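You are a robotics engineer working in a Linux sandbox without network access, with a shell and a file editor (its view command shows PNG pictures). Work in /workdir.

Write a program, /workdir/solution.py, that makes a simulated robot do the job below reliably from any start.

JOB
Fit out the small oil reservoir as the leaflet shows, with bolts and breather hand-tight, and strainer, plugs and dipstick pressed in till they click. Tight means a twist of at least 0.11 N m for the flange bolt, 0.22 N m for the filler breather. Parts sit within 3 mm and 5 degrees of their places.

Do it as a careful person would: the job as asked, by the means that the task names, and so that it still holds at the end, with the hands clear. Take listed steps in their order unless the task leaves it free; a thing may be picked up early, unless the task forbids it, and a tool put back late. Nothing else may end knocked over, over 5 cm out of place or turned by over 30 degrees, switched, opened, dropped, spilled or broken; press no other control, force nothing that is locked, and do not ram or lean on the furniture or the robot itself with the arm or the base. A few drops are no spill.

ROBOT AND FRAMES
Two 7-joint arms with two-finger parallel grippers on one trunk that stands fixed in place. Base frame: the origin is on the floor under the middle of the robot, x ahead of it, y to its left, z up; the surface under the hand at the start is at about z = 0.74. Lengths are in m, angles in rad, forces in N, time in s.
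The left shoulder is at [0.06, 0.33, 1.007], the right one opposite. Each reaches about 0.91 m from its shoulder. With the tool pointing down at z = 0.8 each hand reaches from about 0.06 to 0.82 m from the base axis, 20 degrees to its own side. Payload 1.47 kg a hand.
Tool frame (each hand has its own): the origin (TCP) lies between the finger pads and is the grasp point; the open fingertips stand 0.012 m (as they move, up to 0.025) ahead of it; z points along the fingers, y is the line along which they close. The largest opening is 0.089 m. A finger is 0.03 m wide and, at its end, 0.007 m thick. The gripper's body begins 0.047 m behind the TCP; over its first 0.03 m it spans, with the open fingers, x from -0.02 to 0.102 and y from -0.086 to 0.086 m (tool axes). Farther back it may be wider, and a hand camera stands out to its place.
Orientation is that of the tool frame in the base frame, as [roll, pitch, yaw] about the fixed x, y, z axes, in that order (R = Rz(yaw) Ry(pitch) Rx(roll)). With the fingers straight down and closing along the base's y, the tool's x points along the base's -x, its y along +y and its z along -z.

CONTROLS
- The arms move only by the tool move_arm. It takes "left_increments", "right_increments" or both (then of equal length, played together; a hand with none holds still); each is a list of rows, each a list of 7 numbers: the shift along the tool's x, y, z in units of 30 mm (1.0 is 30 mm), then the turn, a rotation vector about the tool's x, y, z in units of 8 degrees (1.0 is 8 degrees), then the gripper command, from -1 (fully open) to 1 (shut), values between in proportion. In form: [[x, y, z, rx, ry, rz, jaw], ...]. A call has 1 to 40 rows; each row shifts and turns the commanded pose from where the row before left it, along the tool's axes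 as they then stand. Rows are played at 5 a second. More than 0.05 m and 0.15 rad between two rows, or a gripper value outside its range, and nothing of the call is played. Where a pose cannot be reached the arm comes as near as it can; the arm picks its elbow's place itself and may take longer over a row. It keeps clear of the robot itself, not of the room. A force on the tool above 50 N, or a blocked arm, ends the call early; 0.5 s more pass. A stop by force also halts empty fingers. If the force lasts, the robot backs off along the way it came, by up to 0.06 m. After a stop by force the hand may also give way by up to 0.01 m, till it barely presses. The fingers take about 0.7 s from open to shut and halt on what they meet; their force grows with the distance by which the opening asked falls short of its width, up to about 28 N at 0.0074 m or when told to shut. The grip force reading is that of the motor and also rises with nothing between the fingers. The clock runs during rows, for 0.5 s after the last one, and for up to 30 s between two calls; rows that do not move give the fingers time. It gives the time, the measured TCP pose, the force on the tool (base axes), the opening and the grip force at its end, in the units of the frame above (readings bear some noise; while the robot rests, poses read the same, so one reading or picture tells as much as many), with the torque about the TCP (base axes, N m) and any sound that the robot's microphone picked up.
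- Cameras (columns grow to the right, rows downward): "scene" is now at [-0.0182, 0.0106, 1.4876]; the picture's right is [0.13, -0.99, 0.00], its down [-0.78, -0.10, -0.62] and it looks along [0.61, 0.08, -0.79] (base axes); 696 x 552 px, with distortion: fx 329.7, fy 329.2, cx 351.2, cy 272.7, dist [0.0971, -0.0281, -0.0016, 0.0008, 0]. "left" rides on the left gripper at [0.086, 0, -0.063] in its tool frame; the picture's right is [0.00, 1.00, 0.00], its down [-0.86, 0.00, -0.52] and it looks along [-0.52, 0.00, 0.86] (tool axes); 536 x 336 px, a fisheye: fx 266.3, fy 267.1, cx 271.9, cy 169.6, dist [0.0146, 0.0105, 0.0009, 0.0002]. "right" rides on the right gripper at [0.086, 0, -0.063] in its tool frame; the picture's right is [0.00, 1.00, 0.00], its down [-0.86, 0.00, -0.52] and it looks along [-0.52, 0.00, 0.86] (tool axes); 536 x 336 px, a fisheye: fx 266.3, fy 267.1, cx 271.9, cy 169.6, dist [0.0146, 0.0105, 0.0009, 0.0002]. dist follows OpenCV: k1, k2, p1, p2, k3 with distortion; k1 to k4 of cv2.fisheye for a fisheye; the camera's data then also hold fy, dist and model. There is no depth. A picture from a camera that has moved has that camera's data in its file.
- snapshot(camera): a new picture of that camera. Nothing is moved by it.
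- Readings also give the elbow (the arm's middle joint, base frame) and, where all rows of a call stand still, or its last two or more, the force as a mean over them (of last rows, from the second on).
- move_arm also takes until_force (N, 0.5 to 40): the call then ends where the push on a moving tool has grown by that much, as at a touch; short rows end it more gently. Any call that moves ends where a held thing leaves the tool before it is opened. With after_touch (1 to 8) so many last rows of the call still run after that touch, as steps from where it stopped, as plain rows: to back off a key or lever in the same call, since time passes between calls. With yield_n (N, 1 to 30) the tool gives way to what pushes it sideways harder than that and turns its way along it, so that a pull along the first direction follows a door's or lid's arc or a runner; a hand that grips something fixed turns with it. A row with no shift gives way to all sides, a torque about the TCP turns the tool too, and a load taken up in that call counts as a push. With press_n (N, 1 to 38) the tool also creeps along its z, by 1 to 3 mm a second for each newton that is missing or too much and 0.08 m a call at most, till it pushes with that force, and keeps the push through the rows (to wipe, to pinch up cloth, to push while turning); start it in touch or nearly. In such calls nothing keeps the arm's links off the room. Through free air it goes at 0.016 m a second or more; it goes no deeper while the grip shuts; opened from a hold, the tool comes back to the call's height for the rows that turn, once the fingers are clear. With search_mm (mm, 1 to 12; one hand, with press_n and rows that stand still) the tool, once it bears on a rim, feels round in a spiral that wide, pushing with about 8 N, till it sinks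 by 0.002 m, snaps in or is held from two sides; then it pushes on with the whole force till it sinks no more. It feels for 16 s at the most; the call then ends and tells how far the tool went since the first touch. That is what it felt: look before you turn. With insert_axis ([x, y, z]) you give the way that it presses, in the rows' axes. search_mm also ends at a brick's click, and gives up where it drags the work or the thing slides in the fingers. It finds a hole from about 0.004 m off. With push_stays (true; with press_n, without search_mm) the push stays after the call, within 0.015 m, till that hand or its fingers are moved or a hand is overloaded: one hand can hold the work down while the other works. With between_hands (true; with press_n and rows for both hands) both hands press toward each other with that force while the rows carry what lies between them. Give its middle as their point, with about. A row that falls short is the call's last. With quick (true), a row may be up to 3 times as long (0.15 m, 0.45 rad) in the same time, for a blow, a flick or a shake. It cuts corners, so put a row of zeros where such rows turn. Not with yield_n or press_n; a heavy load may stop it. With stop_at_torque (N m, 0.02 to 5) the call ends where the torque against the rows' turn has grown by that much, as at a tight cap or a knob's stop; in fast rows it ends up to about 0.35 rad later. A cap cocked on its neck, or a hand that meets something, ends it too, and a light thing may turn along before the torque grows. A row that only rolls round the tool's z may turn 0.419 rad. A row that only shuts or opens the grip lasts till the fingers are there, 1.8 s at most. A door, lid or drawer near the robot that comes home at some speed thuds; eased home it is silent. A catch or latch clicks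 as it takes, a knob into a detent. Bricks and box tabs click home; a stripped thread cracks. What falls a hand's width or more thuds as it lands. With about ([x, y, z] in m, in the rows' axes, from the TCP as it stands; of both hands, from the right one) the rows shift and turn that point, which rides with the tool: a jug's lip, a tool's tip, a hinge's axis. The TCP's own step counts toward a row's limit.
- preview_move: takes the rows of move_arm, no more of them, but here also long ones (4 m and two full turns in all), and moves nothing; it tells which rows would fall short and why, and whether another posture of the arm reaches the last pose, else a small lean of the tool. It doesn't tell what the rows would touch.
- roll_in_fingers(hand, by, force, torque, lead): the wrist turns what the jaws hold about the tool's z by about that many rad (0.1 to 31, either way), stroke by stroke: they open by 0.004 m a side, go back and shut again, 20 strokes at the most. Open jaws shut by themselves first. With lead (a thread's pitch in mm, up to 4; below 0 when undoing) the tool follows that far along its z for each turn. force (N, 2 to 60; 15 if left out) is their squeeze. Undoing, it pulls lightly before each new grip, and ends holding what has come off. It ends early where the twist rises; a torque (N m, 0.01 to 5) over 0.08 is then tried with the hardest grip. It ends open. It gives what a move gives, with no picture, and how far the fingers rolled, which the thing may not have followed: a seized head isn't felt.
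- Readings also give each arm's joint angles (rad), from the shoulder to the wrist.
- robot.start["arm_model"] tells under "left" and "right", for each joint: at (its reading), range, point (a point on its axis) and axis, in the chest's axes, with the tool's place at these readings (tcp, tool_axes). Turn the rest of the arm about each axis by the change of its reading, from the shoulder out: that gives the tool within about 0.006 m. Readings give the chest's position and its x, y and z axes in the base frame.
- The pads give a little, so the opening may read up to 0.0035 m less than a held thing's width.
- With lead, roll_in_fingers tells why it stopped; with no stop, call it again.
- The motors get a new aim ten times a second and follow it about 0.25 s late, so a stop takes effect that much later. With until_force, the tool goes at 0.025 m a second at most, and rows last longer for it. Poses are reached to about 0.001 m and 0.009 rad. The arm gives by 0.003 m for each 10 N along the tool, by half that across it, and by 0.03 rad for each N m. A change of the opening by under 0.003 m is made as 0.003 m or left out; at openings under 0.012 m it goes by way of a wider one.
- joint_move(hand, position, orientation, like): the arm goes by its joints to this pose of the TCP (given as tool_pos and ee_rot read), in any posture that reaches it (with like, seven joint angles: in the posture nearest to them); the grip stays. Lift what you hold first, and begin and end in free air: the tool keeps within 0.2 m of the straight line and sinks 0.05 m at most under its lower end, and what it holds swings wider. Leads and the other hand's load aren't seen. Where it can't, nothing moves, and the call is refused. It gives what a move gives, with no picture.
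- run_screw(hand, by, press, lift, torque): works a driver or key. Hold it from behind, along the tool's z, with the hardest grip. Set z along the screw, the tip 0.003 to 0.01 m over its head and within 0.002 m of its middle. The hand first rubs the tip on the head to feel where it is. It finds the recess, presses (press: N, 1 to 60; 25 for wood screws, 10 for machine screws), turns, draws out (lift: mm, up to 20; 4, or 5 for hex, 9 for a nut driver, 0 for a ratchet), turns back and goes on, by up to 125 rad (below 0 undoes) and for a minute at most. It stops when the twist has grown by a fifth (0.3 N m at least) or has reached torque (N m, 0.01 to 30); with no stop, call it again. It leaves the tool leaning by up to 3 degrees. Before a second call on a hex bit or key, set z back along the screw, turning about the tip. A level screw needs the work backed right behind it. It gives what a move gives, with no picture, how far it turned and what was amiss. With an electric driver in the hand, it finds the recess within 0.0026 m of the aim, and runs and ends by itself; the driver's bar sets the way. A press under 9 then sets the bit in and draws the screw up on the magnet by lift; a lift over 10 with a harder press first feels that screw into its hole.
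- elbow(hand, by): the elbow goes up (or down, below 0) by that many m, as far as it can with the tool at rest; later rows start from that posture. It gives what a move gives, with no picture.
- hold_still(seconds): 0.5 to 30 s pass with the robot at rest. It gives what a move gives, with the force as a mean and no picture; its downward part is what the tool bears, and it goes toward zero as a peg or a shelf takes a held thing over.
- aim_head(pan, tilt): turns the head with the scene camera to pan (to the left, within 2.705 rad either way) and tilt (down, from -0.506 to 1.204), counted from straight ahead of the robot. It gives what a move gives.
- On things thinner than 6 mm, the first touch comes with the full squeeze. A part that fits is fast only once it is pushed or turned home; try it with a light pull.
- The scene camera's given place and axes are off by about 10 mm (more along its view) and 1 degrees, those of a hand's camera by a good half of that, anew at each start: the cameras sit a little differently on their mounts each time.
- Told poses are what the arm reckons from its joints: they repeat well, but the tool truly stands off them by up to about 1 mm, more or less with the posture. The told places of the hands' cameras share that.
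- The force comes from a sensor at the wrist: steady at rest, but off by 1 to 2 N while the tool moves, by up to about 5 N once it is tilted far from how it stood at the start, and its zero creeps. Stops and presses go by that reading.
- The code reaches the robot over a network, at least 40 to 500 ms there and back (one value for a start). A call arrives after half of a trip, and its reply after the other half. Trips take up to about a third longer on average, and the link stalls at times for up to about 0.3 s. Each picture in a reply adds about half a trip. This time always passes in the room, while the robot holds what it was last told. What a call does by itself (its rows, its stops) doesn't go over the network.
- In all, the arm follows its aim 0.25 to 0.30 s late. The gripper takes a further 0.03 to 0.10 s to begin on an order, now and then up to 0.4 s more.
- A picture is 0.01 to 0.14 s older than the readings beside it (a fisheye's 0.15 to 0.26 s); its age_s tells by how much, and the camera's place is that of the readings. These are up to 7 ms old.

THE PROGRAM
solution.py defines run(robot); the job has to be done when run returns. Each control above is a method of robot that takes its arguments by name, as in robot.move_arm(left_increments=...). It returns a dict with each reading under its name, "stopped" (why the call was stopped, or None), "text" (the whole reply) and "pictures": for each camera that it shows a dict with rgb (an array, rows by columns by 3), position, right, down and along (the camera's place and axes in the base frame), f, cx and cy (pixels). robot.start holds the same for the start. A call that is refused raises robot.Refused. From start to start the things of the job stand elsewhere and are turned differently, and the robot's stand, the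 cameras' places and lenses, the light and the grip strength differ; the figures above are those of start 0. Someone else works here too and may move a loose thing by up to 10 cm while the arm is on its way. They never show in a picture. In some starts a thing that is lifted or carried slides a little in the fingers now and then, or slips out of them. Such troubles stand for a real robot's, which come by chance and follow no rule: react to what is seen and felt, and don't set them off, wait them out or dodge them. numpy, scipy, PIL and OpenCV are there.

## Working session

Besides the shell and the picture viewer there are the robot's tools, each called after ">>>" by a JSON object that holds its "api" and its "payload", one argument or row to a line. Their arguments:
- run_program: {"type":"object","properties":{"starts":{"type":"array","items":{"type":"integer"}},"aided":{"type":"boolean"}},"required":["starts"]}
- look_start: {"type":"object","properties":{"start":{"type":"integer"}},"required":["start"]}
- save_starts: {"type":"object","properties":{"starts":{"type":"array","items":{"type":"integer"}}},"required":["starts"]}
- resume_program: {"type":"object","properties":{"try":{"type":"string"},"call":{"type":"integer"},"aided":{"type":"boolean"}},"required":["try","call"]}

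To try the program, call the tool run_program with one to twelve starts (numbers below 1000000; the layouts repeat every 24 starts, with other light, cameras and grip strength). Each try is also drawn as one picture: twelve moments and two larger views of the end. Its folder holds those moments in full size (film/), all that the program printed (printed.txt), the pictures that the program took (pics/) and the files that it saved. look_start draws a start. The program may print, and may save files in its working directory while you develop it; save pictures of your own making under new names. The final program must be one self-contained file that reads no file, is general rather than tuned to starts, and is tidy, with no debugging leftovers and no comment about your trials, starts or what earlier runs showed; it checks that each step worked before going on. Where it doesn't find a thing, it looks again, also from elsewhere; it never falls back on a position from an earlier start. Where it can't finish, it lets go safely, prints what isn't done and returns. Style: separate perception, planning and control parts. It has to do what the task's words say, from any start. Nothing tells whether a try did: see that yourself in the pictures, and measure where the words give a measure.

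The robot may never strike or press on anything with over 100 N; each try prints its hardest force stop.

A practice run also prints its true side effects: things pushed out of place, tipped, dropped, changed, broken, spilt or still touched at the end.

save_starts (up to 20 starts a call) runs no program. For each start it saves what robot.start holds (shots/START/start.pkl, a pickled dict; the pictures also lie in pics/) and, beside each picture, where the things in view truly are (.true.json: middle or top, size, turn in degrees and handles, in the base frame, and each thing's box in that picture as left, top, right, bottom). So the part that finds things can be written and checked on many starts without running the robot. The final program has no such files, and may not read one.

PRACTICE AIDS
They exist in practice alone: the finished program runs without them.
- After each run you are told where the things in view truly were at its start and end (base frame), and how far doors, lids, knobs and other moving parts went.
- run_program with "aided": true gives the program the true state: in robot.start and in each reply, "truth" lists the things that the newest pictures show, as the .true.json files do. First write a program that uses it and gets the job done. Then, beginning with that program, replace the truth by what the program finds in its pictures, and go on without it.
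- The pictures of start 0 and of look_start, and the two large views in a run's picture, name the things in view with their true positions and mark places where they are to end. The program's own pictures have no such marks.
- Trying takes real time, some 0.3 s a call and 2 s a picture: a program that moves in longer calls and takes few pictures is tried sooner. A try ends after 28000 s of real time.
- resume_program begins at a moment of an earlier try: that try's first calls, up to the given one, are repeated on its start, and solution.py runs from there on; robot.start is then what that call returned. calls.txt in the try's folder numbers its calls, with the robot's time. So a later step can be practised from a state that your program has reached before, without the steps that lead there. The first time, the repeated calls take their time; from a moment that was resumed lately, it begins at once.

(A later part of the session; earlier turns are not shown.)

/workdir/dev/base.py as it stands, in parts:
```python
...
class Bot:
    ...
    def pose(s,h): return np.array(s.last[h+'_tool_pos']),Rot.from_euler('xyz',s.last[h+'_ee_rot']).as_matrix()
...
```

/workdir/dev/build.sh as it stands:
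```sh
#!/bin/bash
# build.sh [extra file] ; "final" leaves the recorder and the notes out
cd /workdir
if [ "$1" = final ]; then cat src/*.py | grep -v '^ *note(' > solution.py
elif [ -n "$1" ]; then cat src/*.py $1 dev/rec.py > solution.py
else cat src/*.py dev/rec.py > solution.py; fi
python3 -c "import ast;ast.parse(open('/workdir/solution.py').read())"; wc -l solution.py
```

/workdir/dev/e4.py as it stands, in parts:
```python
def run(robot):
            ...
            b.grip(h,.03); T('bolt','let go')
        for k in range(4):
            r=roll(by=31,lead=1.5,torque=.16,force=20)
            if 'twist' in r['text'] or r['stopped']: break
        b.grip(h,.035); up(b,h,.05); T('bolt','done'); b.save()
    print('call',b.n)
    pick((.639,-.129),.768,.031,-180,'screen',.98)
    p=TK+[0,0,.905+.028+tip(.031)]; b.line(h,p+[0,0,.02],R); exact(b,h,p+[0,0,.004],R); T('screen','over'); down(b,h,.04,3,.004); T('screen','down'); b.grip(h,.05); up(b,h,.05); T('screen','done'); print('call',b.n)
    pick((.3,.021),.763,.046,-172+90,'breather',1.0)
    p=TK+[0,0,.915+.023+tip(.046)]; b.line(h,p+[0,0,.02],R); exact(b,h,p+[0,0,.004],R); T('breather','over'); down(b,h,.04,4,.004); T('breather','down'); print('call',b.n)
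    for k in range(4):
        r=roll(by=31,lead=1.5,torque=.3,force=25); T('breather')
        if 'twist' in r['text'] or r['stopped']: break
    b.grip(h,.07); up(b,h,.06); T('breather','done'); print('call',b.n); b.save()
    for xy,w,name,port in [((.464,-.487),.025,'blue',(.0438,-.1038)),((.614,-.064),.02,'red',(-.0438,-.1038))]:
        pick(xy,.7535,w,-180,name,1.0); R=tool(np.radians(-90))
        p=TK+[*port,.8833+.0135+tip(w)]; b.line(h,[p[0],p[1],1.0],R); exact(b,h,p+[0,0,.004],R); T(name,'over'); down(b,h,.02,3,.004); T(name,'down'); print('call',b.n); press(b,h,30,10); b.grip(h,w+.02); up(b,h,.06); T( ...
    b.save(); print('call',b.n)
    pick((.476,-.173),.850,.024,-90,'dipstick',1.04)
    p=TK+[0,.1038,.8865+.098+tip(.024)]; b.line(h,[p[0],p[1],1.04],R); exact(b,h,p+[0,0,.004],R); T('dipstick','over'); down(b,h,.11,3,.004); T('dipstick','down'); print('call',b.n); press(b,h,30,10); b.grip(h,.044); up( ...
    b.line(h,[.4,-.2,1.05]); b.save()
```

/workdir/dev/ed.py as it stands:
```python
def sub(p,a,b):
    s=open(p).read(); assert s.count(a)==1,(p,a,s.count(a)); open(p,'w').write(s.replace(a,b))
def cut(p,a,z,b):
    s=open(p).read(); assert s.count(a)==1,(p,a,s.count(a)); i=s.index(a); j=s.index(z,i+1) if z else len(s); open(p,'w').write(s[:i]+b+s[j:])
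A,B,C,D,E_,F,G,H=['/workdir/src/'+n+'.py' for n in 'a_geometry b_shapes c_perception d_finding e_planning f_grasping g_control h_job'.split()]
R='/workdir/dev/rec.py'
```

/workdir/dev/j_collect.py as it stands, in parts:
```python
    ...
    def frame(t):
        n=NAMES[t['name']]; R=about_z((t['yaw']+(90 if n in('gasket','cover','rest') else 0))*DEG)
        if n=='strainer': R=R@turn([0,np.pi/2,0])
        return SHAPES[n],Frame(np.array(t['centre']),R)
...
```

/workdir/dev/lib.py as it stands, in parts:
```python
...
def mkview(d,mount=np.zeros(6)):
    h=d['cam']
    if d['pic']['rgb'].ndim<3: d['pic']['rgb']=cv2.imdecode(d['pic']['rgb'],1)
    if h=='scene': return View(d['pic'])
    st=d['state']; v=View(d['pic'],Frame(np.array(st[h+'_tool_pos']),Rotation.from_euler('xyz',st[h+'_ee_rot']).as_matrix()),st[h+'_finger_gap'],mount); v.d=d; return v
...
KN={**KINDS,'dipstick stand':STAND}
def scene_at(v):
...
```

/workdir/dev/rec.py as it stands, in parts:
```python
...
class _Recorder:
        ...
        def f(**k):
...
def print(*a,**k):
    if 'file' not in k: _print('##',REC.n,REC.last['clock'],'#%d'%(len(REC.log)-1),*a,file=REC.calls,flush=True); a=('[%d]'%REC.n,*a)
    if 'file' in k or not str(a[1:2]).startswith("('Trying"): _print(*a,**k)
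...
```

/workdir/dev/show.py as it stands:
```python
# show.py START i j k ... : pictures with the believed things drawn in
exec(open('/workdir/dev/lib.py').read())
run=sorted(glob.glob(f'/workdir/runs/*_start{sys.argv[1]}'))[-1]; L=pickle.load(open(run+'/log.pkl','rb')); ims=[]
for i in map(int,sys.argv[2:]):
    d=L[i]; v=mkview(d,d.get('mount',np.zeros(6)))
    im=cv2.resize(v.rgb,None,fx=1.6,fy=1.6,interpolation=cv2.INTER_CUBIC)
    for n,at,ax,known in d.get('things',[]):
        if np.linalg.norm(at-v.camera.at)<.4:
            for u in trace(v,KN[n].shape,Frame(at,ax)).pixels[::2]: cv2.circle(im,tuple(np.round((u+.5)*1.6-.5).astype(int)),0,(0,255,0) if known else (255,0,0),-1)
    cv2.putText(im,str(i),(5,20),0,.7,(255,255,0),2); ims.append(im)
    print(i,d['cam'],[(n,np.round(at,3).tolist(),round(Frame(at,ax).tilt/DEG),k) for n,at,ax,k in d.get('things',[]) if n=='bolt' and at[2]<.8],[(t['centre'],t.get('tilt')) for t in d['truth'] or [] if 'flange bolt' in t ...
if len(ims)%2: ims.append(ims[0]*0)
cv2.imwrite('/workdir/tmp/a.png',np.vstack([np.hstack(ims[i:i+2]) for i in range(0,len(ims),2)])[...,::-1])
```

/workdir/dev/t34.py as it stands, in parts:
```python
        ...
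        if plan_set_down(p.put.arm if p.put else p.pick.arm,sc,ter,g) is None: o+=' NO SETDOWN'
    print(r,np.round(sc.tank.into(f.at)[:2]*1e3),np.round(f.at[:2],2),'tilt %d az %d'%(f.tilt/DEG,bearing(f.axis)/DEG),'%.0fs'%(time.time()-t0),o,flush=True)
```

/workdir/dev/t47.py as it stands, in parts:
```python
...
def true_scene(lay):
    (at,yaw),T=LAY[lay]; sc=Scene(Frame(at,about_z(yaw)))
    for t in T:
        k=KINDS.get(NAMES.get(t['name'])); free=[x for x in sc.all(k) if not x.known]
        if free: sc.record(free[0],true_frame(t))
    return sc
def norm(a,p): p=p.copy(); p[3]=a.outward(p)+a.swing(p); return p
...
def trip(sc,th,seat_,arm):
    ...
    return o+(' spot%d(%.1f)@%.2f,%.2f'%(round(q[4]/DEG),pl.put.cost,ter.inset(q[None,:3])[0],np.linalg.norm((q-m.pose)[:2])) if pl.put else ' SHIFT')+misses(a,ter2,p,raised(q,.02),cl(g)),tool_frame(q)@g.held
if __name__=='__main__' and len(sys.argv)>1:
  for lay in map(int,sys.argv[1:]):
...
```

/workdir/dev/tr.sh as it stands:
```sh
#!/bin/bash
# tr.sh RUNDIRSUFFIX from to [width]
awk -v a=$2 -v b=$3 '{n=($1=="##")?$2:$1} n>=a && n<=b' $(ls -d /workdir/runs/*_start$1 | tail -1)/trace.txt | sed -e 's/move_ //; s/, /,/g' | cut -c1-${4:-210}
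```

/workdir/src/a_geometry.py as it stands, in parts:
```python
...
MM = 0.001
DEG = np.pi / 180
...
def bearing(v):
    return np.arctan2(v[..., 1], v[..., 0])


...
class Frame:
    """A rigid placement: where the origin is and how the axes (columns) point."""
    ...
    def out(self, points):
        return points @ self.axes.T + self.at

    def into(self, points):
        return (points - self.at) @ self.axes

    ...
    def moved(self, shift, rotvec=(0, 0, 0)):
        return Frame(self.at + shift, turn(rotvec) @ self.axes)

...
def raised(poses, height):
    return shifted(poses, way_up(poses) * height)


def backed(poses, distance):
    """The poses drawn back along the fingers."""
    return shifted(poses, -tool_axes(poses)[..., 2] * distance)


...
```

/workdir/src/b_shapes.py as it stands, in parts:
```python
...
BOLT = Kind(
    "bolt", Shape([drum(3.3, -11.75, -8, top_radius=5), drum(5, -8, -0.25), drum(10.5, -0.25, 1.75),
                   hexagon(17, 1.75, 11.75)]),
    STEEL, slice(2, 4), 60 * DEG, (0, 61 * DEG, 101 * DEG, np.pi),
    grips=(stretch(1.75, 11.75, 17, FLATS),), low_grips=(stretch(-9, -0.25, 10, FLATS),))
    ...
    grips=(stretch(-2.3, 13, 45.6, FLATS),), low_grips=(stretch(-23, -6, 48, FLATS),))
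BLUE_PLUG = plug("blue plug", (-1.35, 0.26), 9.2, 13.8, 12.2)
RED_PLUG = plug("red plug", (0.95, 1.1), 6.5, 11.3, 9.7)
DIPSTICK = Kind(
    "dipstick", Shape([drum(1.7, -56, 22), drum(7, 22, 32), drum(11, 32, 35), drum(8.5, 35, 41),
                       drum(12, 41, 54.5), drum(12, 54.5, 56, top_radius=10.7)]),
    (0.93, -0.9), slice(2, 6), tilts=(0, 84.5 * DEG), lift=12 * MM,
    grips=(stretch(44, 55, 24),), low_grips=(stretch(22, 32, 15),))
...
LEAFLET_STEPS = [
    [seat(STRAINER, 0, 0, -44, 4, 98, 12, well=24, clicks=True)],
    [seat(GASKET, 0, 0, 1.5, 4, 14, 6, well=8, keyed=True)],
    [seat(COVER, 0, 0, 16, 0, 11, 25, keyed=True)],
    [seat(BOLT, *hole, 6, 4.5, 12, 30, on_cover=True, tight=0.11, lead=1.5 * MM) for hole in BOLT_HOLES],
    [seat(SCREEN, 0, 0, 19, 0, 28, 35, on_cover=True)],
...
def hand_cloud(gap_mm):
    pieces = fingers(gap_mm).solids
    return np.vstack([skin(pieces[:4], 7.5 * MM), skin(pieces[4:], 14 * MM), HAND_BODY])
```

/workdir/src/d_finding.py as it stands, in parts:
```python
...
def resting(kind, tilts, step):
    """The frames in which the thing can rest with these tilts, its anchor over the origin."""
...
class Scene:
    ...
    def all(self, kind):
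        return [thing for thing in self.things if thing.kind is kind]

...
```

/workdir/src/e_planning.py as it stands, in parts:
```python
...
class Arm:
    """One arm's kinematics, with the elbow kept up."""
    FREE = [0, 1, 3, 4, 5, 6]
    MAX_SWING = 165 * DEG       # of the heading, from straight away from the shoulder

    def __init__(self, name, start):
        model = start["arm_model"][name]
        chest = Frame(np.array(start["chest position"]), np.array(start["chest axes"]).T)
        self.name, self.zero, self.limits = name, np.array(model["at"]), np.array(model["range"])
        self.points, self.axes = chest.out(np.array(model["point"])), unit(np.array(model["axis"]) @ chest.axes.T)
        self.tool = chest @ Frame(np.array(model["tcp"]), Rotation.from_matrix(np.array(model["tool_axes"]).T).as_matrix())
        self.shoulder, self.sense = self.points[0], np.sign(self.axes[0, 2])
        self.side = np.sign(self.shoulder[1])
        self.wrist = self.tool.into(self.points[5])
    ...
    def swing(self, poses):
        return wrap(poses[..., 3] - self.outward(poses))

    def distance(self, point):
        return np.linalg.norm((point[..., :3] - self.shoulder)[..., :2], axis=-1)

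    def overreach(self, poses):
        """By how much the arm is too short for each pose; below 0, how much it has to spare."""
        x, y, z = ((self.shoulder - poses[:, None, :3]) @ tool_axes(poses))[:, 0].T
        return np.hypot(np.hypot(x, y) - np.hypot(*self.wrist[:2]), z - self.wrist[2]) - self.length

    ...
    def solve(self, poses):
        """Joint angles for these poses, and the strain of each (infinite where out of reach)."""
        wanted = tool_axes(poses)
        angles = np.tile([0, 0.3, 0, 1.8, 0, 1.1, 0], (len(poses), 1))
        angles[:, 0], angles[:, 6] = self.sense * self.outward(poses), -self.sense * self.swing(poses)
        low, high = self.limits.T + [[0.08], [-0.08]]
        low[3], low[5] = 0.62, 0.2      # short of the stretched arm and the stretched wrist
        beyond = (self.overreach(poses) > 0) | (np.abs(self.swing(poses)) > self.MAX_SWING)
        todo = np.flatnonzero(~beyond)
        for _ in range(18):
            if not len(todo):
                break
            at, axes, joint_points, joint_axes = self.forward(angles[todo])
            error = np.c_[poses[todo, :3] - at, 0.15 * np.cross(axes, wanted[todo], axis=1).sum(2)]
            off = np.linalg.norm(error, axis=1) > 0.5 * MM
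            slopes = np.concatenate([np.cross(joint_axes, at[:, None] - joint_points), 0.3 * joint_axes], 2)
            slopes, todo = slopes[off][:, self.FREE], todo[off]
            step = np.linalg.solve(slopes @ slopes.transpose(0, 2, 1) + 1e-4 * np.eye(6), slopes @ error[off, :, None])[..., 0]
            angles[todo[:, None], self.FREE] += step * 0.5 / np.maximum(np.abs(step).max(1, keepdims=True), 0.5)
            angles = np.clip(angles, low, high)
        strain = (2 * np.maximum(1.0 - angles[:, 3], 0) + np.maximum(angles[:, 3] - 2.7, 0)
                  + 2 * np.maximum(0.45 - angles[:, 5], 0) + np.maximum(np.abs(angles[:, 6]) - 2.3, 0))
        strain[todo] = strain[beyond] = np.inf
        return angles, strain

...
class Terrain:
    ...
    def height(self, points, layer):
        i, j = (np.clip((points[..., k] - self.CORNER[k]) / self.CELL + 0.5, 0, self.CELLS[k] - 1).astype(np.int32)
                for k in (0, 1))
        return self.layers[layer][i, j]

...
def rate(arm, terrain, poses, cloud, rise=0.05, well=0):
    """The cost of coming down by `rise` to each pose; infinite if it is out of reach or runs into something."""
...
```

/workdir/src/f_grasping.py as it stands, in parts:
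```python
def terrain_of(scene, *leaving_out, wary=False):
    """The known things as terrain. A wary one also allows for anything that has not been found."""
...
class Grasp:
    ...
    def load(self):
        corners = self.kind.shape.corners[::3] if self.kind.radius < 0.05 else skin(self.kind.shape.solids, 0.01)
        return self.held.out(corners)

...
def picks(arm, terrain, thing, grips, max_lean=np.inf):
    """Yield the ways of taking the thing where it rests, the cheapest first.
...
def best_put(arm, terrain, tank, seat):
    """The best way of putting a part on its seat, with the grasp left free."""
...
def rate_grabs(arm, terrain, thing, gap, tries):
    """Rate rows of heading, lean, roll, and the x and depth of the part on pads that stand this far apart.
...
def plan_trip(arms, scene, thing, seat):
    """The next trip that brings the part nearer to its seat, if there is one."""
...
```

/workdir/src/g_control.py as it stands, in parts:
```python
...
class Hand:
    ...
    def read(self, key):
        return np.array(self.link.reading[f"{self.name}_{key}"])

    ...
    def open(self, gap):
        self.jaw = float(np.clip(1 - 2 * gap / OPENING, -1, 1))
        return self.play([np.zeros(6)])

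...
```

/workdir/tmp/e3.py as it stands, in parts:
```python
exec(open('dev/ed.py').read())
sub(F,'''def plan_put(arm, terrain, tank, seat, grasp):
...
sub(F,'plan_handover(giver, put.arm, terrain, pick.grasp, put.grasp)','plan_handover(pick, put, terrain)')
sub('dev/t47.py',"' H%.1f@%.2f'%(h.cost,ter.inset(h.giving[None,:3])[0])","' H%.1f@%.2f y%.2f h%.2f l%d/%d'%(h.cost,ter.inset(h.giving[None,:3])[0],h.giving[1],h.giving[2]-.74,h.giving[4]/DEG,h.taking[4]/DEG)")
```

```bash
cd /workdir && dev/tr.sh 187 76 83 420; dev/tr.sh 187 92 98 420;  dev/tr.sh 187 108 114 420; echo; dev/tr.sh 187 485 524 260 | grep -v snapshot | awk 'NR<10 || NR>28'
```

```text
76 snapshot left #18 
## 76 212.2 #18 measured strainer 0.859 0.452
## 76 212.2 #18 plan strainer right -30.0 1.058 False False 1.074 err [0.2,0.1,-0.5] tilt 90/90
77 236.7 l 6  [0.3135,0.3356,0.9027] [-3.138,-0.002,-1.738] F [0.0,-0.2,0.1] T [0.03,0.0,-0.02] g 0.089 q [0.0,-0.7,-0.1,2.8,-0.0,1.0,-1.7]  
78 242.1 l 22  [0.2614,0.5494,1.101] [-3.138,-0.002,0.833] F [0.2,-0.2,0.2] T [0.06,0.03,-0.02] g 0.089 q [-0.9,-0.6,0.0,2.2,0.0,1.5,-0.0]  
79 243.4 joint l 0  [0.26,0.5499,1.0997] [3.14,0.005,0.839] F [0.0,-0.2,0.3] T [0.05,0.01,-0.01] g 0.089 q [-0.8,-0.6,-0.0,2.2,-0.0,1.6,0.0]  
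80 244.6 r 1  [0.2599,-0.55,1.1002] [-3.138,0.0,-0.836] F [-0.1,0.0,-0.2] T [0.0,-0.02,-0.01] g 0.089 q [-0.8,-0.6,-0.0,2.2,-0.0,1.5,0.0]  
81 251.5 r 32  [0.3071,0.2756,0.8396] [-3.135,0.494,2.782] F [-0.2,0.2,-0.7] T [-0.03,-0.05,-0.01] g 0.089 q [0.9,1.0,0.7,1.2,-1.1,1.4,-1.0] {'right hand out of reach,approached as far as the arm can': 'row 29 (row 29: the arm would meet the other arm; short by 0.008 m and 0.017 rad)'} 
## 81 251.5 #18 Trying again: the right arm did not get there: it fell short.
82 252.7 r 1  [0.3079,0.2753,0.8409] [-3.136,0.494,2.782] F [0.2,-0.3,-0.4] T [0.03,0.02,0.01] g 0.089 q [0.9,1.0,0.7,1.2,-1.1,1.4,-1.0]  
83 255.0 r 7  [0.3077,0.2755,0.8909] [-3.136,0.494,2.782] F [0.0,-0.3,-0.4] T [0.04,-0.01,0.01] g 0.089 q [0.9,0.9,0.8,1.1,-1.1,1.5,-1.1]  
92 snapshot left #20 
## 92 276.5 #20 measured strainer 0.854 0.46
## 92 276.5 #20 plan strainer right 45.0 1.622 False False 1.034 err [0.2,0.2,-0.8] tilt 90/90
93 298.4 l 6  [0.3129,0.3324,0.903] [-3.136,0.002,-1.749] F [-0.1,0.2,0.2] T [-0.02,-0.01,-0.01] g 0.089 q [0.0,-0.7,-0.0,2.8,-0.0,1.0,-1.7]  
94 304.0 l 23  [0.2605,0.55,1.1004] [-3.14,0.003,0.841] F [0.0,-0.2,0.6] T [0.05,0.0,-0.02] g 0.089 q [-0.9,-0.6,0.0,2.2,0.0,1.6,-0.0]  
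95 305.3 joint l 0  [0.2605,0.5499,1.1004] [-3.14,0.003,0.841] F [-0.4,-0.2,0.2] T [0.05,-0.06,-0.02] g 0.089 q [-0.8,-0.6,-0.0,2.2,-0.0,1.5,0.0]  
96 306.5 r 1  [0.2598,-0.55,1.0998] [-3.142,0.004,-0.834] F [-0.1,-0.2,0.0] T [0.03,-0.01,0.0] g 0.089 q [-0.8,-0.6,-0.0,2.2,-0.0,1.5,0.0]  
97 312.5 r 25  [0.3052,0.1681,0.8736] [3.135,-0.642,-0.058] F [-0.1,-0.5,0.1] T [0.08,0.0,0.05] g 0.089 q [0.7,0.4,0.7,2.0,-1.1,1.1,2.1] {'right hand out of reach,approached as far as the arm can': 'row 20 (row 20: the arm would meet the other arm; short by 0.04 m and 0.052 rad)'} 
## 97 312.5 #20 Trying again: the right arm did not get there: it fell short.
98 313.7 r 1  [0.3057,0.1677,0.8739] [3.136,-0.644,-0.059] F [-0.1,-0.6,0.0] T [0.08,0.0,0.05] g 0.089 q [0.7,0.4,0.7,2.0,-1.1,1.1,2.1]  
108 snapshot left #22 
## 108 335.5 #22 measured strainer 0.794 0.455
## 108 335.5 #22 plan strainer right -30.0 2.056 False False 1.071 err [-0.1,-0.0,-0.6] tilt 90/90
109 358.4 l 6  [0.3203,0.3158,0.9065] [3.141,0.264,-1.047] F [-0.2,0.3,-0.2] T [-0.02,-0.02,-0.01] g 0.089 q [-0.2,-0.6,0.3,2.7,-0.0,1.1,-0.9]  
110 363.0 l 18  [0.2603,0.55,1.0996] [3.138,0.002,0.831] F [-0.1,-0.1,0.2] T [0.04,-0.02,-0.01] g 0.089 q [-0.9,-0.6,0.0,2.2,0.0,1.5,-0.0]  
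111 364.2 joint l 0  [0.2603,0.55,1.0995] [3.138,0.002,0.838] F [-0.1,-0.1,0.2] T [0.04,0.0,-0.01] g 0.089 q [-0.9,-0.6,0.0,2.2,0.0,1.5,-0.0]  
112 365.4 r 1  [0.2602,-0.5498,1.1003] [3.136,-0.003,-0.834] F [-0.4,0.1,0.0] T [0.0,-0.05,0.0] g 0.089 q [-0.8,-0.6,-0.0,2.2,-0.0,1.5,0.0]  
113 372.2 r 32  [0.311,0.2801,0.8463] [3.138,0.492,2.78] F [-0.2,0.0,-0.2] T [0.02,-0.04,0.01] g 0.089 q [0.9,1.0,0.7,1.2,-1.1,1.4,-1.0] {'right hand out of reach,approached as far as the arm can': 'row 29 (row 29: the arm would meet the other arm; short by 0.006 m and 0.017 rad)'} 
## 113 372.2 #22 Trying again: the right arm did not get there: it fell short.
114 373.4 r 1  [0.3107,0.2797,0.8465] [3.135,0.494,2.782] F [-0.4,-0.6,-0.1] T [0.09,-0.04,0.05] g 0.089 q [0.9,1.0,0.7,1.2,-1.1,1.4,-1.0]  

485 1303.7 r 1  [0.6676,-0.0902,0.8301] [3.142,0.0,0.059] F [-0.2,-0.6,-1.0] T [0.09,-0.02,-0.01] g 0.0371 q [0.2,0.8,0.3,1.3,-0.2,1.1,0.4]  PART bolt [0.668,-0.089,0.752] [0.5,-1.1,78.1] tilt 0
486 1308.9 r 21 {'until_force': 4} [0.6678,-0.0882,0.7809] [-3.141,0.0,0.05] F [-0.1,-0.4,-0.8] T [0.07,-0.01,0.0] g 0.0371 q [0.2,0.9,0.3,1.3,-0.2,1.0,0.5]  PART bolt [0.668,-0.089,0.752] [0.2,0.8,28.9] tilt 0
487 1310.2 r 2  [0.6677,-0.0892,0.78] [3.141,0.0,0.06] F [-0.1,-0.4,-0.7] T [0.06,-0.02,-0.01] g 0.0371 q [0.2,0.9,0.3,1.3,-0.2,1.0,0.5]  PART bolt [0.668,-0.089,0.752] [0.3,-0.2,28.0] tilt 0
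488 1311.6 r 1  [0.6678,-0.0892,0.7801] [3.141,0.0,0.06] F [0.1,-0.2,-1.0] T [0.04,0.0,0.0] g 0.0173 q [0.2,0.9,0.3,1.3,-0.2,1.0,0.5]  PART bolt [0.668,-0.089,0.752] [0.2,-0.2,28.1] tilt 0
## 489 1311.6 #77 gripped [-0.1,-0.0,28.3] 0.0
490 1314.7 r 7  [0.6679,-0.089,0.82] [3.141,0.0,0.06] F [-0.2,-0.1,-1.8] T [0.03,-0.02,-0.01] g 0.0173 q [0.2,0.8,0.3,1.3,-0.2,1.0,0.4]  PART bolt [0.668,-0.089,0.792] [0.1,-0.0,28.0] tilt 0
491 1316.1 r 2  [0.6677,-0.0892,0.8246] [3.141,0.0,0.06] F [0.1,-0.6,-1.5] T [0.09,0.01,-0.01] g 0.0173 q [0.2,0.8,0.3,1.3,-0.2,1.1,0.4]  PART bolt [0.668,-0.089,0.796] [0.3,-0.2,28.6] tilt 0
492 1317.7 r 14  [0.6283,-0.0846,0.8777] [3.14,-0.002,0.075] F [0.0,0.0,-1.4] T [0.0,0.03,-0.01] g 0.0 q [0.2,0.6,0.3,1.5,-0.2,1.1,0.5] {'stopped': 'stopped in row 4 (right hand): the held thing left the tool; the comma'} PART bolt [0.521,-0.057,0.882] [-104.9
## 492 1317.7 #77 Trying again: the bolt has slipped out of the fingers.
515 1390.4 r 17 {'until_force': 6} [0.5083,-0.1943,0.8179] [-3.108,0.119,-0.985] F [0.4,-0.3,-1.1] T [0.08,0.06,0.0] g 0.0288 q [-0.6,0.4,0.9,2.2,-0.2,0.7,1.4]  PART bolt [0.513,-0.193,0.751] [9.4,-2.4,66.4] tilt 102
517 1392.4 r 1  [0.5083,-0.1943,0.818] [-3.108,0.119,-0.985] F [0.2,-0.4,-1.1] T [0.1,0.04,-0.01] g 0.0288 q [-0.6,0.4,0.9,2.2,-0.2,0.7,1.4]  PART bolt [0.513,-0.193,0.751] [9.5,-2.4,66.5] tilt 102
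518 1397.6 r 21 {'until_force': 4} [0.509,-0.1927,0.7684] [-3.114,0.114,-0.985] F [0.1,-0.3,-0.9] T [0.06,0.02,-0.01] g 0.0288 q [-0.5,0.5,0.8,2.2,-0.4,0.6,1.5]  PART bolt [0.513,-0.193,0.751] [4.4,-2.7,17.1] tilt 102
519 1399.0 r 1  [0.5089,-0.1928,0.7685] [-3.114,0.112,-0.986] F [0.0,-0.4,-0.7] T [0.07,0.02,-0.01] g 0.0227 q [-0.5,0.5,0.8,2.2,-0.4,0.6,1.5]  PART bolt [0.513,-0.194,0.751] [5.2,-2.3,17.1] tilt 101
## 520 1399.0 #84 gripped [4.6,-3.4,17.9] -107.94
521 1402.0 r 7  [0.5084,-0.1932,0.8088] [-3.121,0.115,-0.986] F [0.1,-0.5,-1.5] T [0.09,0.03,-0.02] g 0.0227 q [-0.6,0.4,0.9,2.2,-0.3,0.7,1.4]  PART bolt [0.513,-0.194,0.791] [5.2,-3.0,17.4] tilt 100
522 1404.3 r 6  [0.5078,-0.1938,0.881] [-3.121,0.115,-0.986] F [-0.1,-0.6,-1.3] T [0.12,0.0,-0.01] g 0.0227 q [-0.7,0.2,1.0,2.2,-0.1,0.9,1.3]  PART bolt [0.512,-0.195,0.863] [5.4,-2.5,17.6] tilt 100
523 1407.0 r 14  [0.4941,-0.2243,0.861] [-3.114,0.117,-0.052] F [0.4,-0.6,-1.0] T [0.1,0.08,-0.02] g 0.0 q [-0.8,0.3,1.1,2.2,-0.2,1.0,0.5] {'stopped': 'stopped in row 10 (right hand): the held thing left the tool; the comm','heard': 'thud'} PART bolt [0.499,-0
## 523 1407.0 #84 Trying again: the bolt has slipped out of the fingers.
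524 1408.4 r 1  [0.4941,-0.2241,0.8611] [-3.114,0.115,-0.052] F [0.3,-0.6,-0.8] T [0.1,0.06,-0.01] g 0.0109 q [-0.8,0.3,1.1,2.2,-0.2,1.0,0.5]  PART bolt [0.499,-0.158,0.752] [14.0,-63.3,110.0] tilt 180
```

```bash
cd /workdir && dev/tr.sh 172 96 106 330; dev/tr.sh 172 146 154 330; dev/tr.sh 172 196 204 330; dev/tr.sh 187 610 624 200 | grep '##'; python3 dev/show.py 187 95 96 100 101
```

```text
96 snapshot left #22 
## 96 249.7 #22 measured strainer 0.766 0.385
## 96 249.7 #22 plan strainer left 0.0 0.309 False True 0.08 err [-0.3,-0.1,-0.1] tilt 0/0
97 257.9 l 1  [0.6101,0.3869,0.8541] [3.14,0.005,1.503] F [0.1,0.8,-0.4] T [-0.12,0.02,0.0] g 0.0888 q [0.2,0.4,-0.4,1.9,0.2,0.9,1.3]  
98 262.2 l 17  [0.6116,0.3907,0.8794] [-3.14,0.0,-0.285] F [-0.1,0.3,-0.2] T [-0.04,-0.01,0.0] g 0.0888 q [-0.0,0.4,-0.1,1.8,0.0,1.0,-0.4]  
99 snapshot left #23 
100 264.1 l 1  [0.6116,0.3908,0.8794] [-3.14,0.0,-0.283] F [0.0,0.4,-0.2] T [-0.06,0.0,0.0] g 0.0424 q [-0.0,0.4,-0.1,1.8,0.0,1.0,-0.4]  PART strainer [0.611,0.391,0.78] [-0.6,0.1,99.4] tilt 0
101 269.0 l 20 {'until_force': 4} [0.6096,0.3916,0.8296] [3.135,-0.002,-0.292] F [0.4,0.1,-0.1] T [-0.02,0.05,0.0] g 0.0424 q [-0.0,0.4,-0.1,1.9,0.1,0.8,-0.4]  PART strainer [0.611,0.391,0.78] [1.4,-0.2,49.6] tilt 0
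102 270.2 l 2  [0.6108,0.3904,0.8297] [-3.14,0.0,-0.283] F [0.2,0.0,-0.2] T [0.0,0.03,0.01] g 0.0424 q [-0.0,0.4,-0.1,1.9,0.1,0.8,-0.4]  PART strainer [0.611,0.391,0.78] [0.0,-0.6,49.7] tilt 0
103 271.4 l 1  [0.6109,0.3907,0.8305] [-3.14,0.002,-0.283] F [0.5,0.6,0.3] T [-0.05,0.07,0.01] g 0.022 q [-0.0,0.4,-0.1,1.9,0.1,0.8,-0.4]  PART strainer [0.611,0.391,0.78] [0.1,-0.2,50.5] tilt 0
104 snapshot left #24 gripped
## 104 271.4 #24 gripped [-0.2,0.1,49.8] 0.0
105 273.9 l 7  [0.611,0.3898,0.8706] [-3.14,0.0,-0.283] F [0.0,0.5,-0.4] T [-0.08,0.0,0.0] g 0.0 q [-0.0,0.4,-0.1,1.8,0.0,0.9,-0.4] {'stopped': 'stopped in row 7 (left hand): the held thing left the tool; the comman'} PART strainer [0.596,0.315,0.763] [6.5,76.2,107.5] tilt 87
## 105 273.9 #24 Trying again: the strainer has slipped out of the fingers.
106 275.1 l 1  [0.6111,0.3898,0.8707] [-3.14,0.002,-0.283] F [0.5,0.3,-0.3] T [-0.04,0.07,0.0] g 0.0108 q [-0.0,0.4,-0.1,1.8,0.0,0.9,-0.4]  PART strainer [0.557,0.322,0.761] [-32.8,80.4,109.6] tilt 90
146 snapshot left #35 
147 392.6 l 1  [0.5874,0.3786,0.8236] [3.14,0.517,-1.771] F [-0.6,1.5,0.0] T [-0.19,-0.07,-0.08] g 0.062 q [-0.1,0.4,0.2,2.0,-0.8,0.8,-1.1]  
148 397.6 l 21 {'until_force': 4} [0.5879,0.3797,0.7713] [3.136,0.525,-1.773] F [-1.1,1.3,0.0] T [-0.18,-0.13,-0.11] g 0.062 q [-0.1,0.5,0.2,2.0,-0.9,0.8,-1.0]  
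149 398.8 l 2  [0.5868,0.3795,0.7729] [-3.136,0.527,-1.768] F [-0.8,1.1,0.4] T [-0.16,-0.09,-0.08] g 0.062 q [-0.1,0.5,0.2,2.0,-0.9,0.8,-1.0]  
150 400.3 l 1  [0.587,0.3794,0.7728] [-3.136,0.527,-1.765] F [-1.0,1.2,0.3] T [-0.19,-0.08,-0.09] g 0.0392 q [-0.1,0.5,0.2,2.0,-0.9,0.8,-1.0]  PART strainer [0.588,0.383,0.761] [2.7,-0.2,12.1] tilt 90
151 snapshot left #36 gripped
## 151 400.3 #36 gripped [2.9,-0.0,12.0] 59.451
152 402.9 l 7  [0.5877,0.3787,0.8126] [-3.136,0.527,-1.765] F [-0.9,1.2,-1.3] T [-0.16,-0.11,-0.1] g 0.0392 q [-0.1,0.4,0.2,2.0,-0.9,0.8,-1.1]  PART strainer [0.588,0.382,0.801] [3.0,0.4,11.7] tilt 90
153 406.8 l 17  [0.6092,0.4016,0.8119] [-3.14,-0.999,-1.578] F [-0.3,-0.4,-0.7] T [-0.06,-0.02,0.02] g 0.0 q [-0.9,0.9,0.7,1.5,0.4,1.3,-2.2] {'stopped': 'stopped in row 16 (left hand): the held thing left the tool; the comma'} PART strainer [0.587,0.344,0.761] [-11.5,21.9,76.1] tilt 90
## 153 406.8 #36 Trying again: the strainer has slipped out of the fingers.
154 408.0 l 1  [0.6092,0.4015,0.8116] [3.141,-1.0,-1.576] F [-0.3,-0.3,-0.8] T [-0.09,-0.03,0.03] g 0.0108 q [-0.9,1.0,0.7,1.5,0.4,1.3,-2.2]  PART strainer [0.587,0.344,0.761] [-11.4,21.9,75.8] tilt 90
196 528.5 l 21 {'until_force': 4} [0.6096,0.3884,0.8296] [-3.141,0.005,0.314] F [0.1,0.5,-0.7] T [-0.08,0.02,0.0] g 0.0424 q [-0.6,0.5,0.6,1.9,-0.3,0.9,0.4]  PART strainer [0.61,0.388,0.78] [0.5,0.5,49.6] tilt 0
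197 529.8 l 2  [0.61,0.3871,0.8309] [3.138,-0.004,0.314] F [0.2,0.4,-0.7] T [-0.05,0.04,-0.01] g 0.0424 q [-0.6,0.5,0.6,1.9,-0.3,0.9,0.4]  PART strainer [0.61,0.388,0.78] [0.1,-1.0,50.9] tilt 0
198 531.0 l 2  [0.6099,0.3881,0.8298] [-3.136,-0.007,0.314] F [0.0,0.2,-0.7] T [-0.03,0.01,-0.01] g 0.0424 q [-0.6,0.5,0.6,1.9,-0.3,0.9,0.4]  PART strainer [0.61,0.388,0.78] [-0.3,0.4,49.8] tilt 0
199 532.5 l 1  [0.6099,0.388,0.8299] [-3.136,-0.007,0.314] F [0.4,-0.3,-0.8] T [-0.03,0.08,0.0] g 0.022 q [-0.6,0.5,0.6,1.9,-0.3,0.9,0.4]  PART strainer [0.61,0.388,0.78] [-0.3,0.3,49.9] tilt 0
200 snapshot left #47 gripped
## 200 532.5 #47 gripped [-0.5,0.2,49.8] 0.0
201 535.1 l 7  [0.6099,0.3884,0.8699] [-3.136,-0.007,0.314] F [-0.2,0.4,-1.7] T [-0.05,-0.02,-0.01] g 0.022 q [-0.6,0.4,0.6,1.8,-0.3,0.9,0.4]  PART strainer [0.61,0.389,0.82] [-0.1,-0.3,49.9] tilt 0
202 536.4 l 2  [0.6099,0.3888,0.8736] [-3.136,-0.007,0.314] F [-0.2,0.4,-1.8] T [-0.06,-0.02,-0.01] g 0.022 q [-0.6,0.4,0.6,1.8,-0.3,1.0,0.4]  PART strainer [0.609,0.389,0.824] [-1.1,-0.2,49.6] tilt 0
203 538.0 l 18  [0.612,0.3271,0.9046] [-3.138,-0.003,0.211] F [-0.1,0.3,-0.4] T [-0.05,-0.02,-0.01] g 0.0 q [-0.5,0.4,0.6,1.8,-0.3,1.0,0.4] {'stopped': 'stopped in row 4 (left hand): the held thing left the tool; the comman'} PART strainer [0.584,0.468,0.761] [1.7,-143.1,144.1] tilt 90
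## 203 538.0 #47 Trying again: the strainer has slipped out of the fingers.
204 539.3 l 1  [0.6119,0.3273,0.9046] [-3.136,-0.003,0.213] F [0.2,0.4,-0.6] T [-0.06,0.04,0.0] g 0.0108 q [-0.5,0.4,0.6,1.8,-0.3,1.0,0.4]  PART strainer [0.636,0.523,0.761] [64.5,-185.4,144.8] tilt 90
## 610 1644.7 #94 stroke 23.965 [0.1] 16.6 [0.3,-1.0,-0.7]
## 611 1646.1 #94 stroke 23.988 [0.12] 17.3 [0.2,-1.4,-0.7]
## 612 1647.4 #94 stroke 24.006 [0.15] 17.3 [0.1,-0.9,-0.6]
## 613 1648.8 #94 stroke 24.028 [0.23] 17.3 [0.4,-0.5,-0.6]
## 623 1667.2 #96 measured bolt 0.788 0.386
## 623 1667.2 #96 Trying again: no way to take the bolt was found.
95 right [('bolt', [0.499, -0.158, 0.751], 180, True)] [([0.499, -0.158, 0.752], 180)]
96 right [('bolt', [0.499, -0.158, 0.751], 180, True)] [([0.499, -0.158, 0.752], 180)]
100 right [('bolt', [0.499, -0.158, 0.752], 180, True)] [([0.499, -0.158, 0.752], 180)]
101 right [('bolt', [0.499, -0.158, 0.752], 180, True)] [([0.499, -0.158, 0.752], 180)]
```

View /workdir/tmp/a.png

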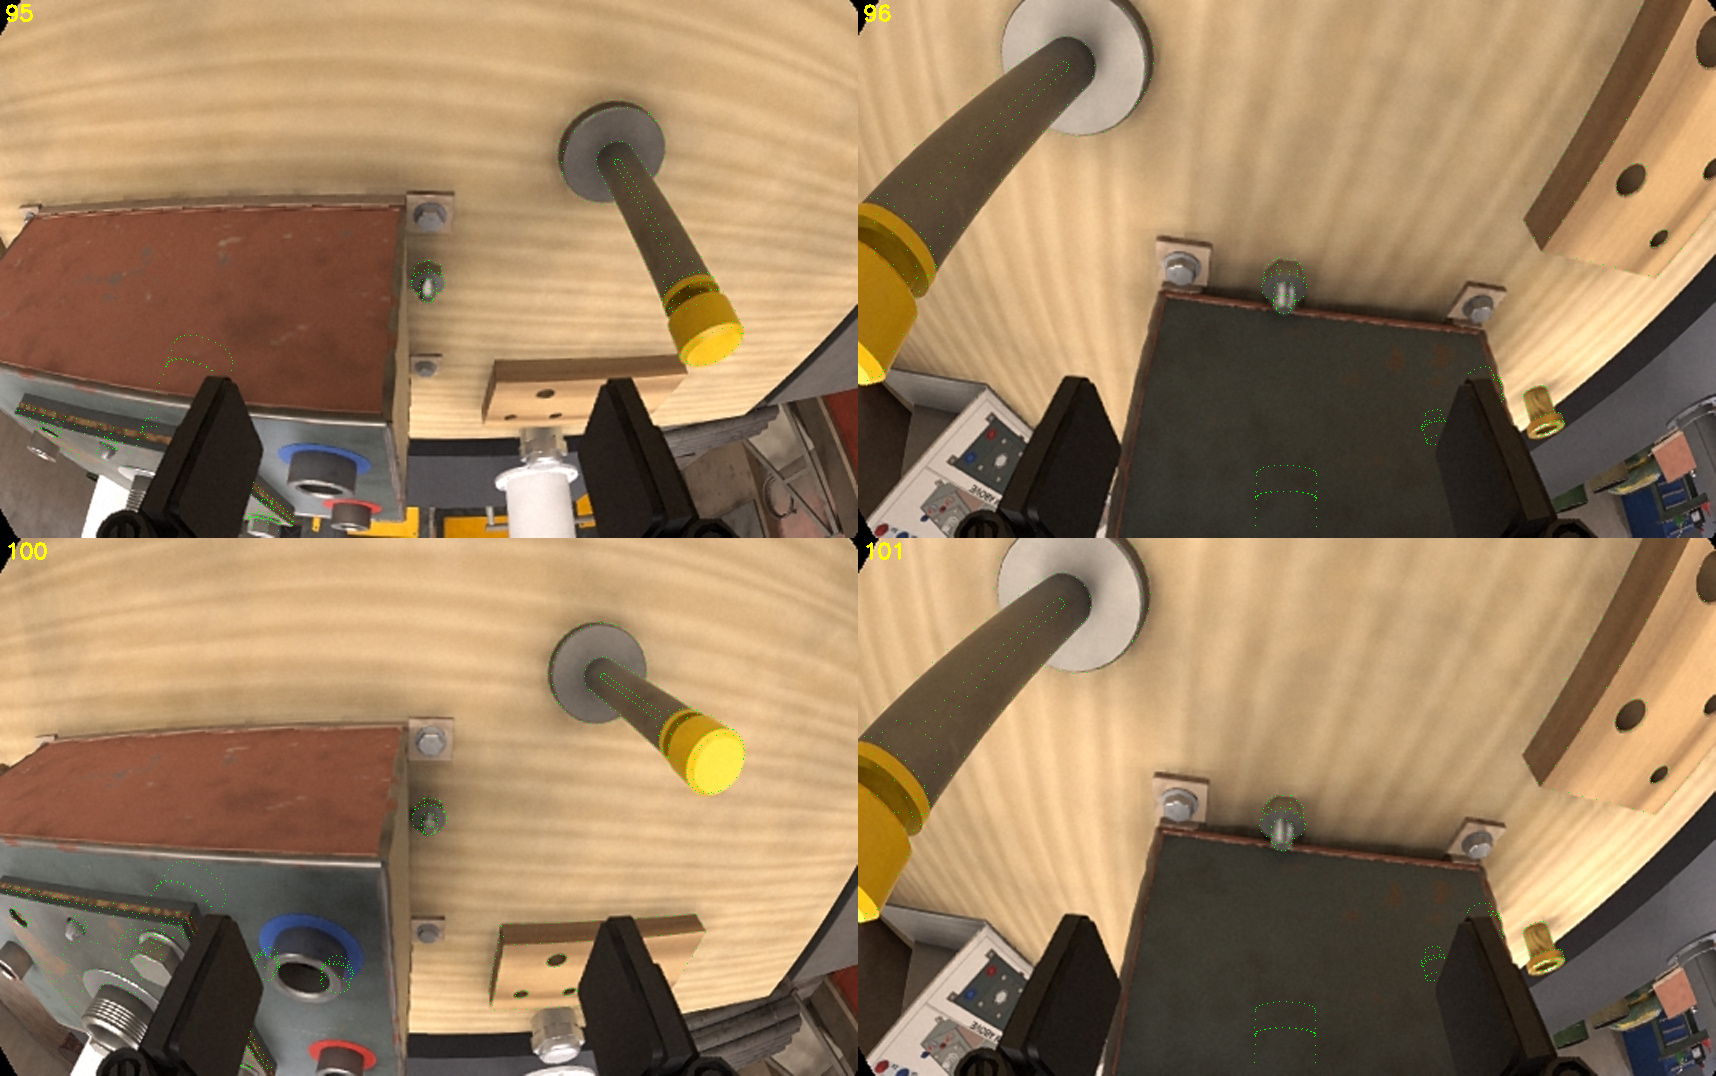

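```bash
cd /workdir && cat > tmp/v.py <<'EOF'
exec(open('dev/t47.py').read())
L=pickle.load(open('runs/028_start187/log.pkl','rb')); d=L[96]; v=mkview(d,d['mount']); sc=scene_at(v)
pickle.dump(d,open('tmp/case187.pkl','wb'))
th=[t for t in sc.all(BOLT) if not t.seat]; print([(t.frame.at,t.known) for t in th]); th=th[0]
seats=[s for s in LEAFLET_STEPS[3] if not any(t.seat is s for t in sc.things)]; ter=terrain_of(sc,th)
print(arms[0].wrist, sc.tank.into(th.frame.at))
puts=[best_put(a,ter,sc.tank,seats[0]) for a in arms]; print([p and p.cost for p in puts])
for a in arms:
    print(a.name,[(round(p.cost,1),round(p.pose[3]/DEG),round(p.pose[4]/DEG)) for p in islice(picks(a,ter,th,BOLT.low_grips),10)])
    gap=2*BOLT.radius+8*MM; random=np.random.default_rng(0)
    low, high = np.array([[-180, -35, -55, -13, 2], [180, 60, 55, 13, 18]]) * [DEG, DEG, DEG, MM, MM]
    tries = random.uniform(low, high, (3000, 5))
    for spread in 0.1 * 0.8 ** np.arange(12):
        poses, widths, amiss, costs = rate_grabs(a, ter, th, gap, tries)
        best = np.argsort(2 * amiss + (amiss > 0) + costs)[:100]; T=tries[best[0]]
        tries = np.vstack([tries[best], np.clip(tries[best].repeat(10, 0) + random.normal(0, spread * (high - low), (1000, 5)), low, high)])
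    i=best[0]; print(T/[DEG,DEG,DEG,MM,MM],widths[i],amiss[i],costs[i],(amiss[best]==0).sum())
    print([rate(a,ter,raised(poses[i],h)[None],hand_cloud(29),0) for h in (0,.015,.03,.05)])
print(plan_trip(arms,sc,th,seats[0]))
EOF
OMP_NUM_THREADS=1 python3 tmp/v.py
```

```text
[(array([ 0.4991, -0.1583,  0.7512]), True)]
[ 0.066  -0.0378 -0.2468] [ 0.0293 -0.1479 -0.1246]
[np.float64(0.675952110153391), np.float64(0.678055965691241)]
left []
[-100.5729  -20.7456    3.1618   -7.3636    2.    ] 0.020620577 1.75 2.265485813300299 0
[array([inf]), array([inf]), array([2.0455]), array([inf])]
right []
[-90.1943 -24.1939   0.1363  -3.8774   2.    ] 0.020675214 1.0 1.4260796457717988 0
[array([inf]), array([1.5576]), array([1.5576]), array([1.5576])]
None
```

```bash
cd /workdir && python3 - <<'EOF'
exec(open('dev/ed.py').read())
sub(F,"np.array([[-180, -35, -55, -13, 2], [180, 60, 55, 13, 18]])","np.array([[-180, -40, -55, -14, -6], [180, 70, 55, 14, 18]])")
sub(E_,'''        beyond = (self.overreach(poses) > 0) | (np.abs(self.swing(poses)) > self.MAX_SWING)
''','''        cramped = np.linalg.norm(backed(poses, -self.wrist[2])[:, :3] - self.shoulder * [1, -1, 1], axis=1) < self.ELBOW_ROOM
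        beyond = cramped | (self.overreach(poses) > 0) | (np.abs(self.swing(poses)) > self.MAX_SWING)
''')
sub(E_,'''    MAX_SWING = 165 * DEG       # of the heading, from straight away from the shoulder
''','''    MAX_SWING = 165 * DEG       # of the heading, from straight away from the shoulder
    ELBOW_ROOM = 0.24           # that the wrist leaves to the other arm's shoulder
''')
EOF
dev/build.sh; cat > dev/t51.py <<'EOF'
# planning coverage for parts that fell beside or on the reservoir
import sys
args=sys.argv[1:]; sys.argv=sys.argv[:1]
exec(open('dev/t47.py').read())
def case(seed,where,names):
    rng=np.random.default_rng(seed)
    lay=rng.integers(24); sc=true_scene(lay); kind=KN[names[rng.integers(len(names))]]
    for stp in LEAFLET_STEPS:
        if any(s.kind is kind for s in stp): seats=[s for s in stp if s.kind is kind]; break
        for s in stp:
            t=[t for t in sc.all(s.kind) if not t.seat][0]; t.frame=sc.tank@Frame(s.home); t.seat=s; t.known=True
    T=[t for t in sc.all(kind) if t.known]; th=T[rng.integers(len(T))]; ter=terrain_of(sc,th)
    for _ in range(2000):
        tilt=kind.tilts[rng.integers(1,len(kind.tilts))] if len(kind.tilts)>1 and (rng.random()<.85 or kind in(DIPSTICK,BOLT)) else 0
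        F=resting(replace(kind,lift=0),[tilt],7*DEG); f=F[rng.integers(len(F))]
        p=sc.tank.out(np.r_[rng.uniform(-1,1,2)*([.088,.135]+np.array(0 if where=='top' else kind.radius+.035)),0])
        h=ter.height(f.moved(np.r_[p[:2],0]).out(kind.shape.surface),0)
        if where=='top' and np.ptp(h)<.001 and h.min()>sc.z+.1: f=f.moved(np.r_[p[:2],h.max()-.0008]); break
        if where!='top' and (h<sc.z+.002).all(): f=f.moved(np.r_[p[:2],sc.z]); break
    else: return None
    th.frame=f; return lay,sc,th,seats[rng.integers(len(seats))]
NAMES_=['strainer','bolt','bolt','bolt','bolt','screen','breather','blue plug','red plug','dipstick','gasket','cover']
if __name__=='__main__' and len(args)>2:
  for seed in range(int(args[0]),int(args[0])+int(args[1])):
    c=case(seed,args[2],args[3:] or NAMES_)
    if not c: continue
    lay,sc,th,s=c; f=th.frame; t0=time.time(); O=[]
    for k in range(3):
        o,fr=trip(sc,th,s,min(arms,key=lambda a:a.distance(th.frame.at))); O.append(o)
        if fr is None or 'seat' in o: break
        th.frame=fr
    print('ok ' if 'seat' in O[-1] else 'BAD',seed,lay,th.kind.name,np.round(sc.tank.into(f.at)[:2]*1e3),np.round(f.at[:2],3),'tilt %d az %d'%(f.tilt/DEG,bearing(f.axis)/DEG),'%.0fs'%(time.time()-t0),' > '.join(O),flush=True)
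EOF
(OMP_NUM_THREADS=1 timeout 560 python3 dev/t51.py 0 80 side > tmp/o1.txt 2>&1 & OMP_NUM_THREADS=1 timeout 560 python3 dev/t51.py 100 60 top > tmp/o2.txt 2>&1; wait); for f in tmp/o1.txt tmp/o2.txt; do wc -l $f; grep -v '^ok' $f; echo; done; grep -c '!' tmp/o1.txt tmp/o2.txt
```

```text
2437 solution.py
39 tmp/o1.txt
BAD 1 11 breather [134. -74.] [ 0.804 -0.083] tilt 0 az 0 27s NONE
BAD 5 16 dipstick [  19. -165.] [ 0.639 -0.126] tilt 84 az 180 18s NONE
BAD 7 22 blue plug [-135.  118.] [0.335 0.009] tilt 61 az -48 17s r-7(0.2) SHIFT > r0(0.0) SHIFT > r0(0.0) SHIFT
BAD 11 3 bolt [125.  45.] [0.745 0.036] tilt 60 az -166 8s NONE
BAD 13 21 gasket [ 133. -124.] [ 0.754 -0.084] tilt 0 az 0 36s r30(3.7) spot30(2.0)@0.20,0.23 > r30(3.6) spot30(2.0)@0.20,0.00 > r30(3.6) spot30(2.0)@0.20,0.00
BAD 15 22 red plug [-122.   26.] [ 0.348 -0.084] tilt 61 az 117 21s l-25(0.8) SHIFT > r6(0.7) SHIFT > r15(1.9) spot-47(1.2)@0.26,0.03
BAD 17 17 gasket [ 142. -241.] [ 0.812 -0.302] tilt 0 az 0 35s r25(3.6) spot25(2.0)@0.14,0.16 > r25(3.6) spot25(2.0)@0.14,0.00 > r25(3.6) spot25(2.0)@0.14,0.00
BAD 18 21 bolt [125.  23.] [0.747 0.063] tilt 179 az 0 17s NONE
BAD 21 7 dipstick [136. 157.] [0.757 0.197] tilt 84 az -124 15s NONE
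BAD 31 13 gasket [  76. -240.] [ 0.696 -0.249] tilt 0 az 0 11s NONE
BAD 38 5 screen [130.  13.] [ 0.749 -0.047] tilt 180 az 0 32s NONE

44 tmp/o2.txt
BAD 100 18 gasket [4. 5.] [ 0.474 -0.006] tilt 0 az 0 7s NONE
BAD 104 16 gasket [ 1. -1.] [0.621 0.039] tilt 0 az 0 10s NONE
BAD 108 0 gasket [-8.  6.] [0.612 0.096] tilt 0 az 0 16s NONE
BAD 117 3 gasket [-10.  -4.] [ 0.611 -0.015] tilt 0 az 0 11s NONE
BAD 120 7 gasket [-7.  9.] [0.613 0.05 ] tilt 0 az 0 12s NONE
BAD 125 10 gasket [ 6. -9.] [0.626 0.03 ] tilt 0 az 0 12s NONE
BAD 137 11 gasket [  8. -19.] [ 0.677 -0.028] tilt 0 az 0 10s NONE

tmp/o1.txt:0
tmp/o2.txt:0
```

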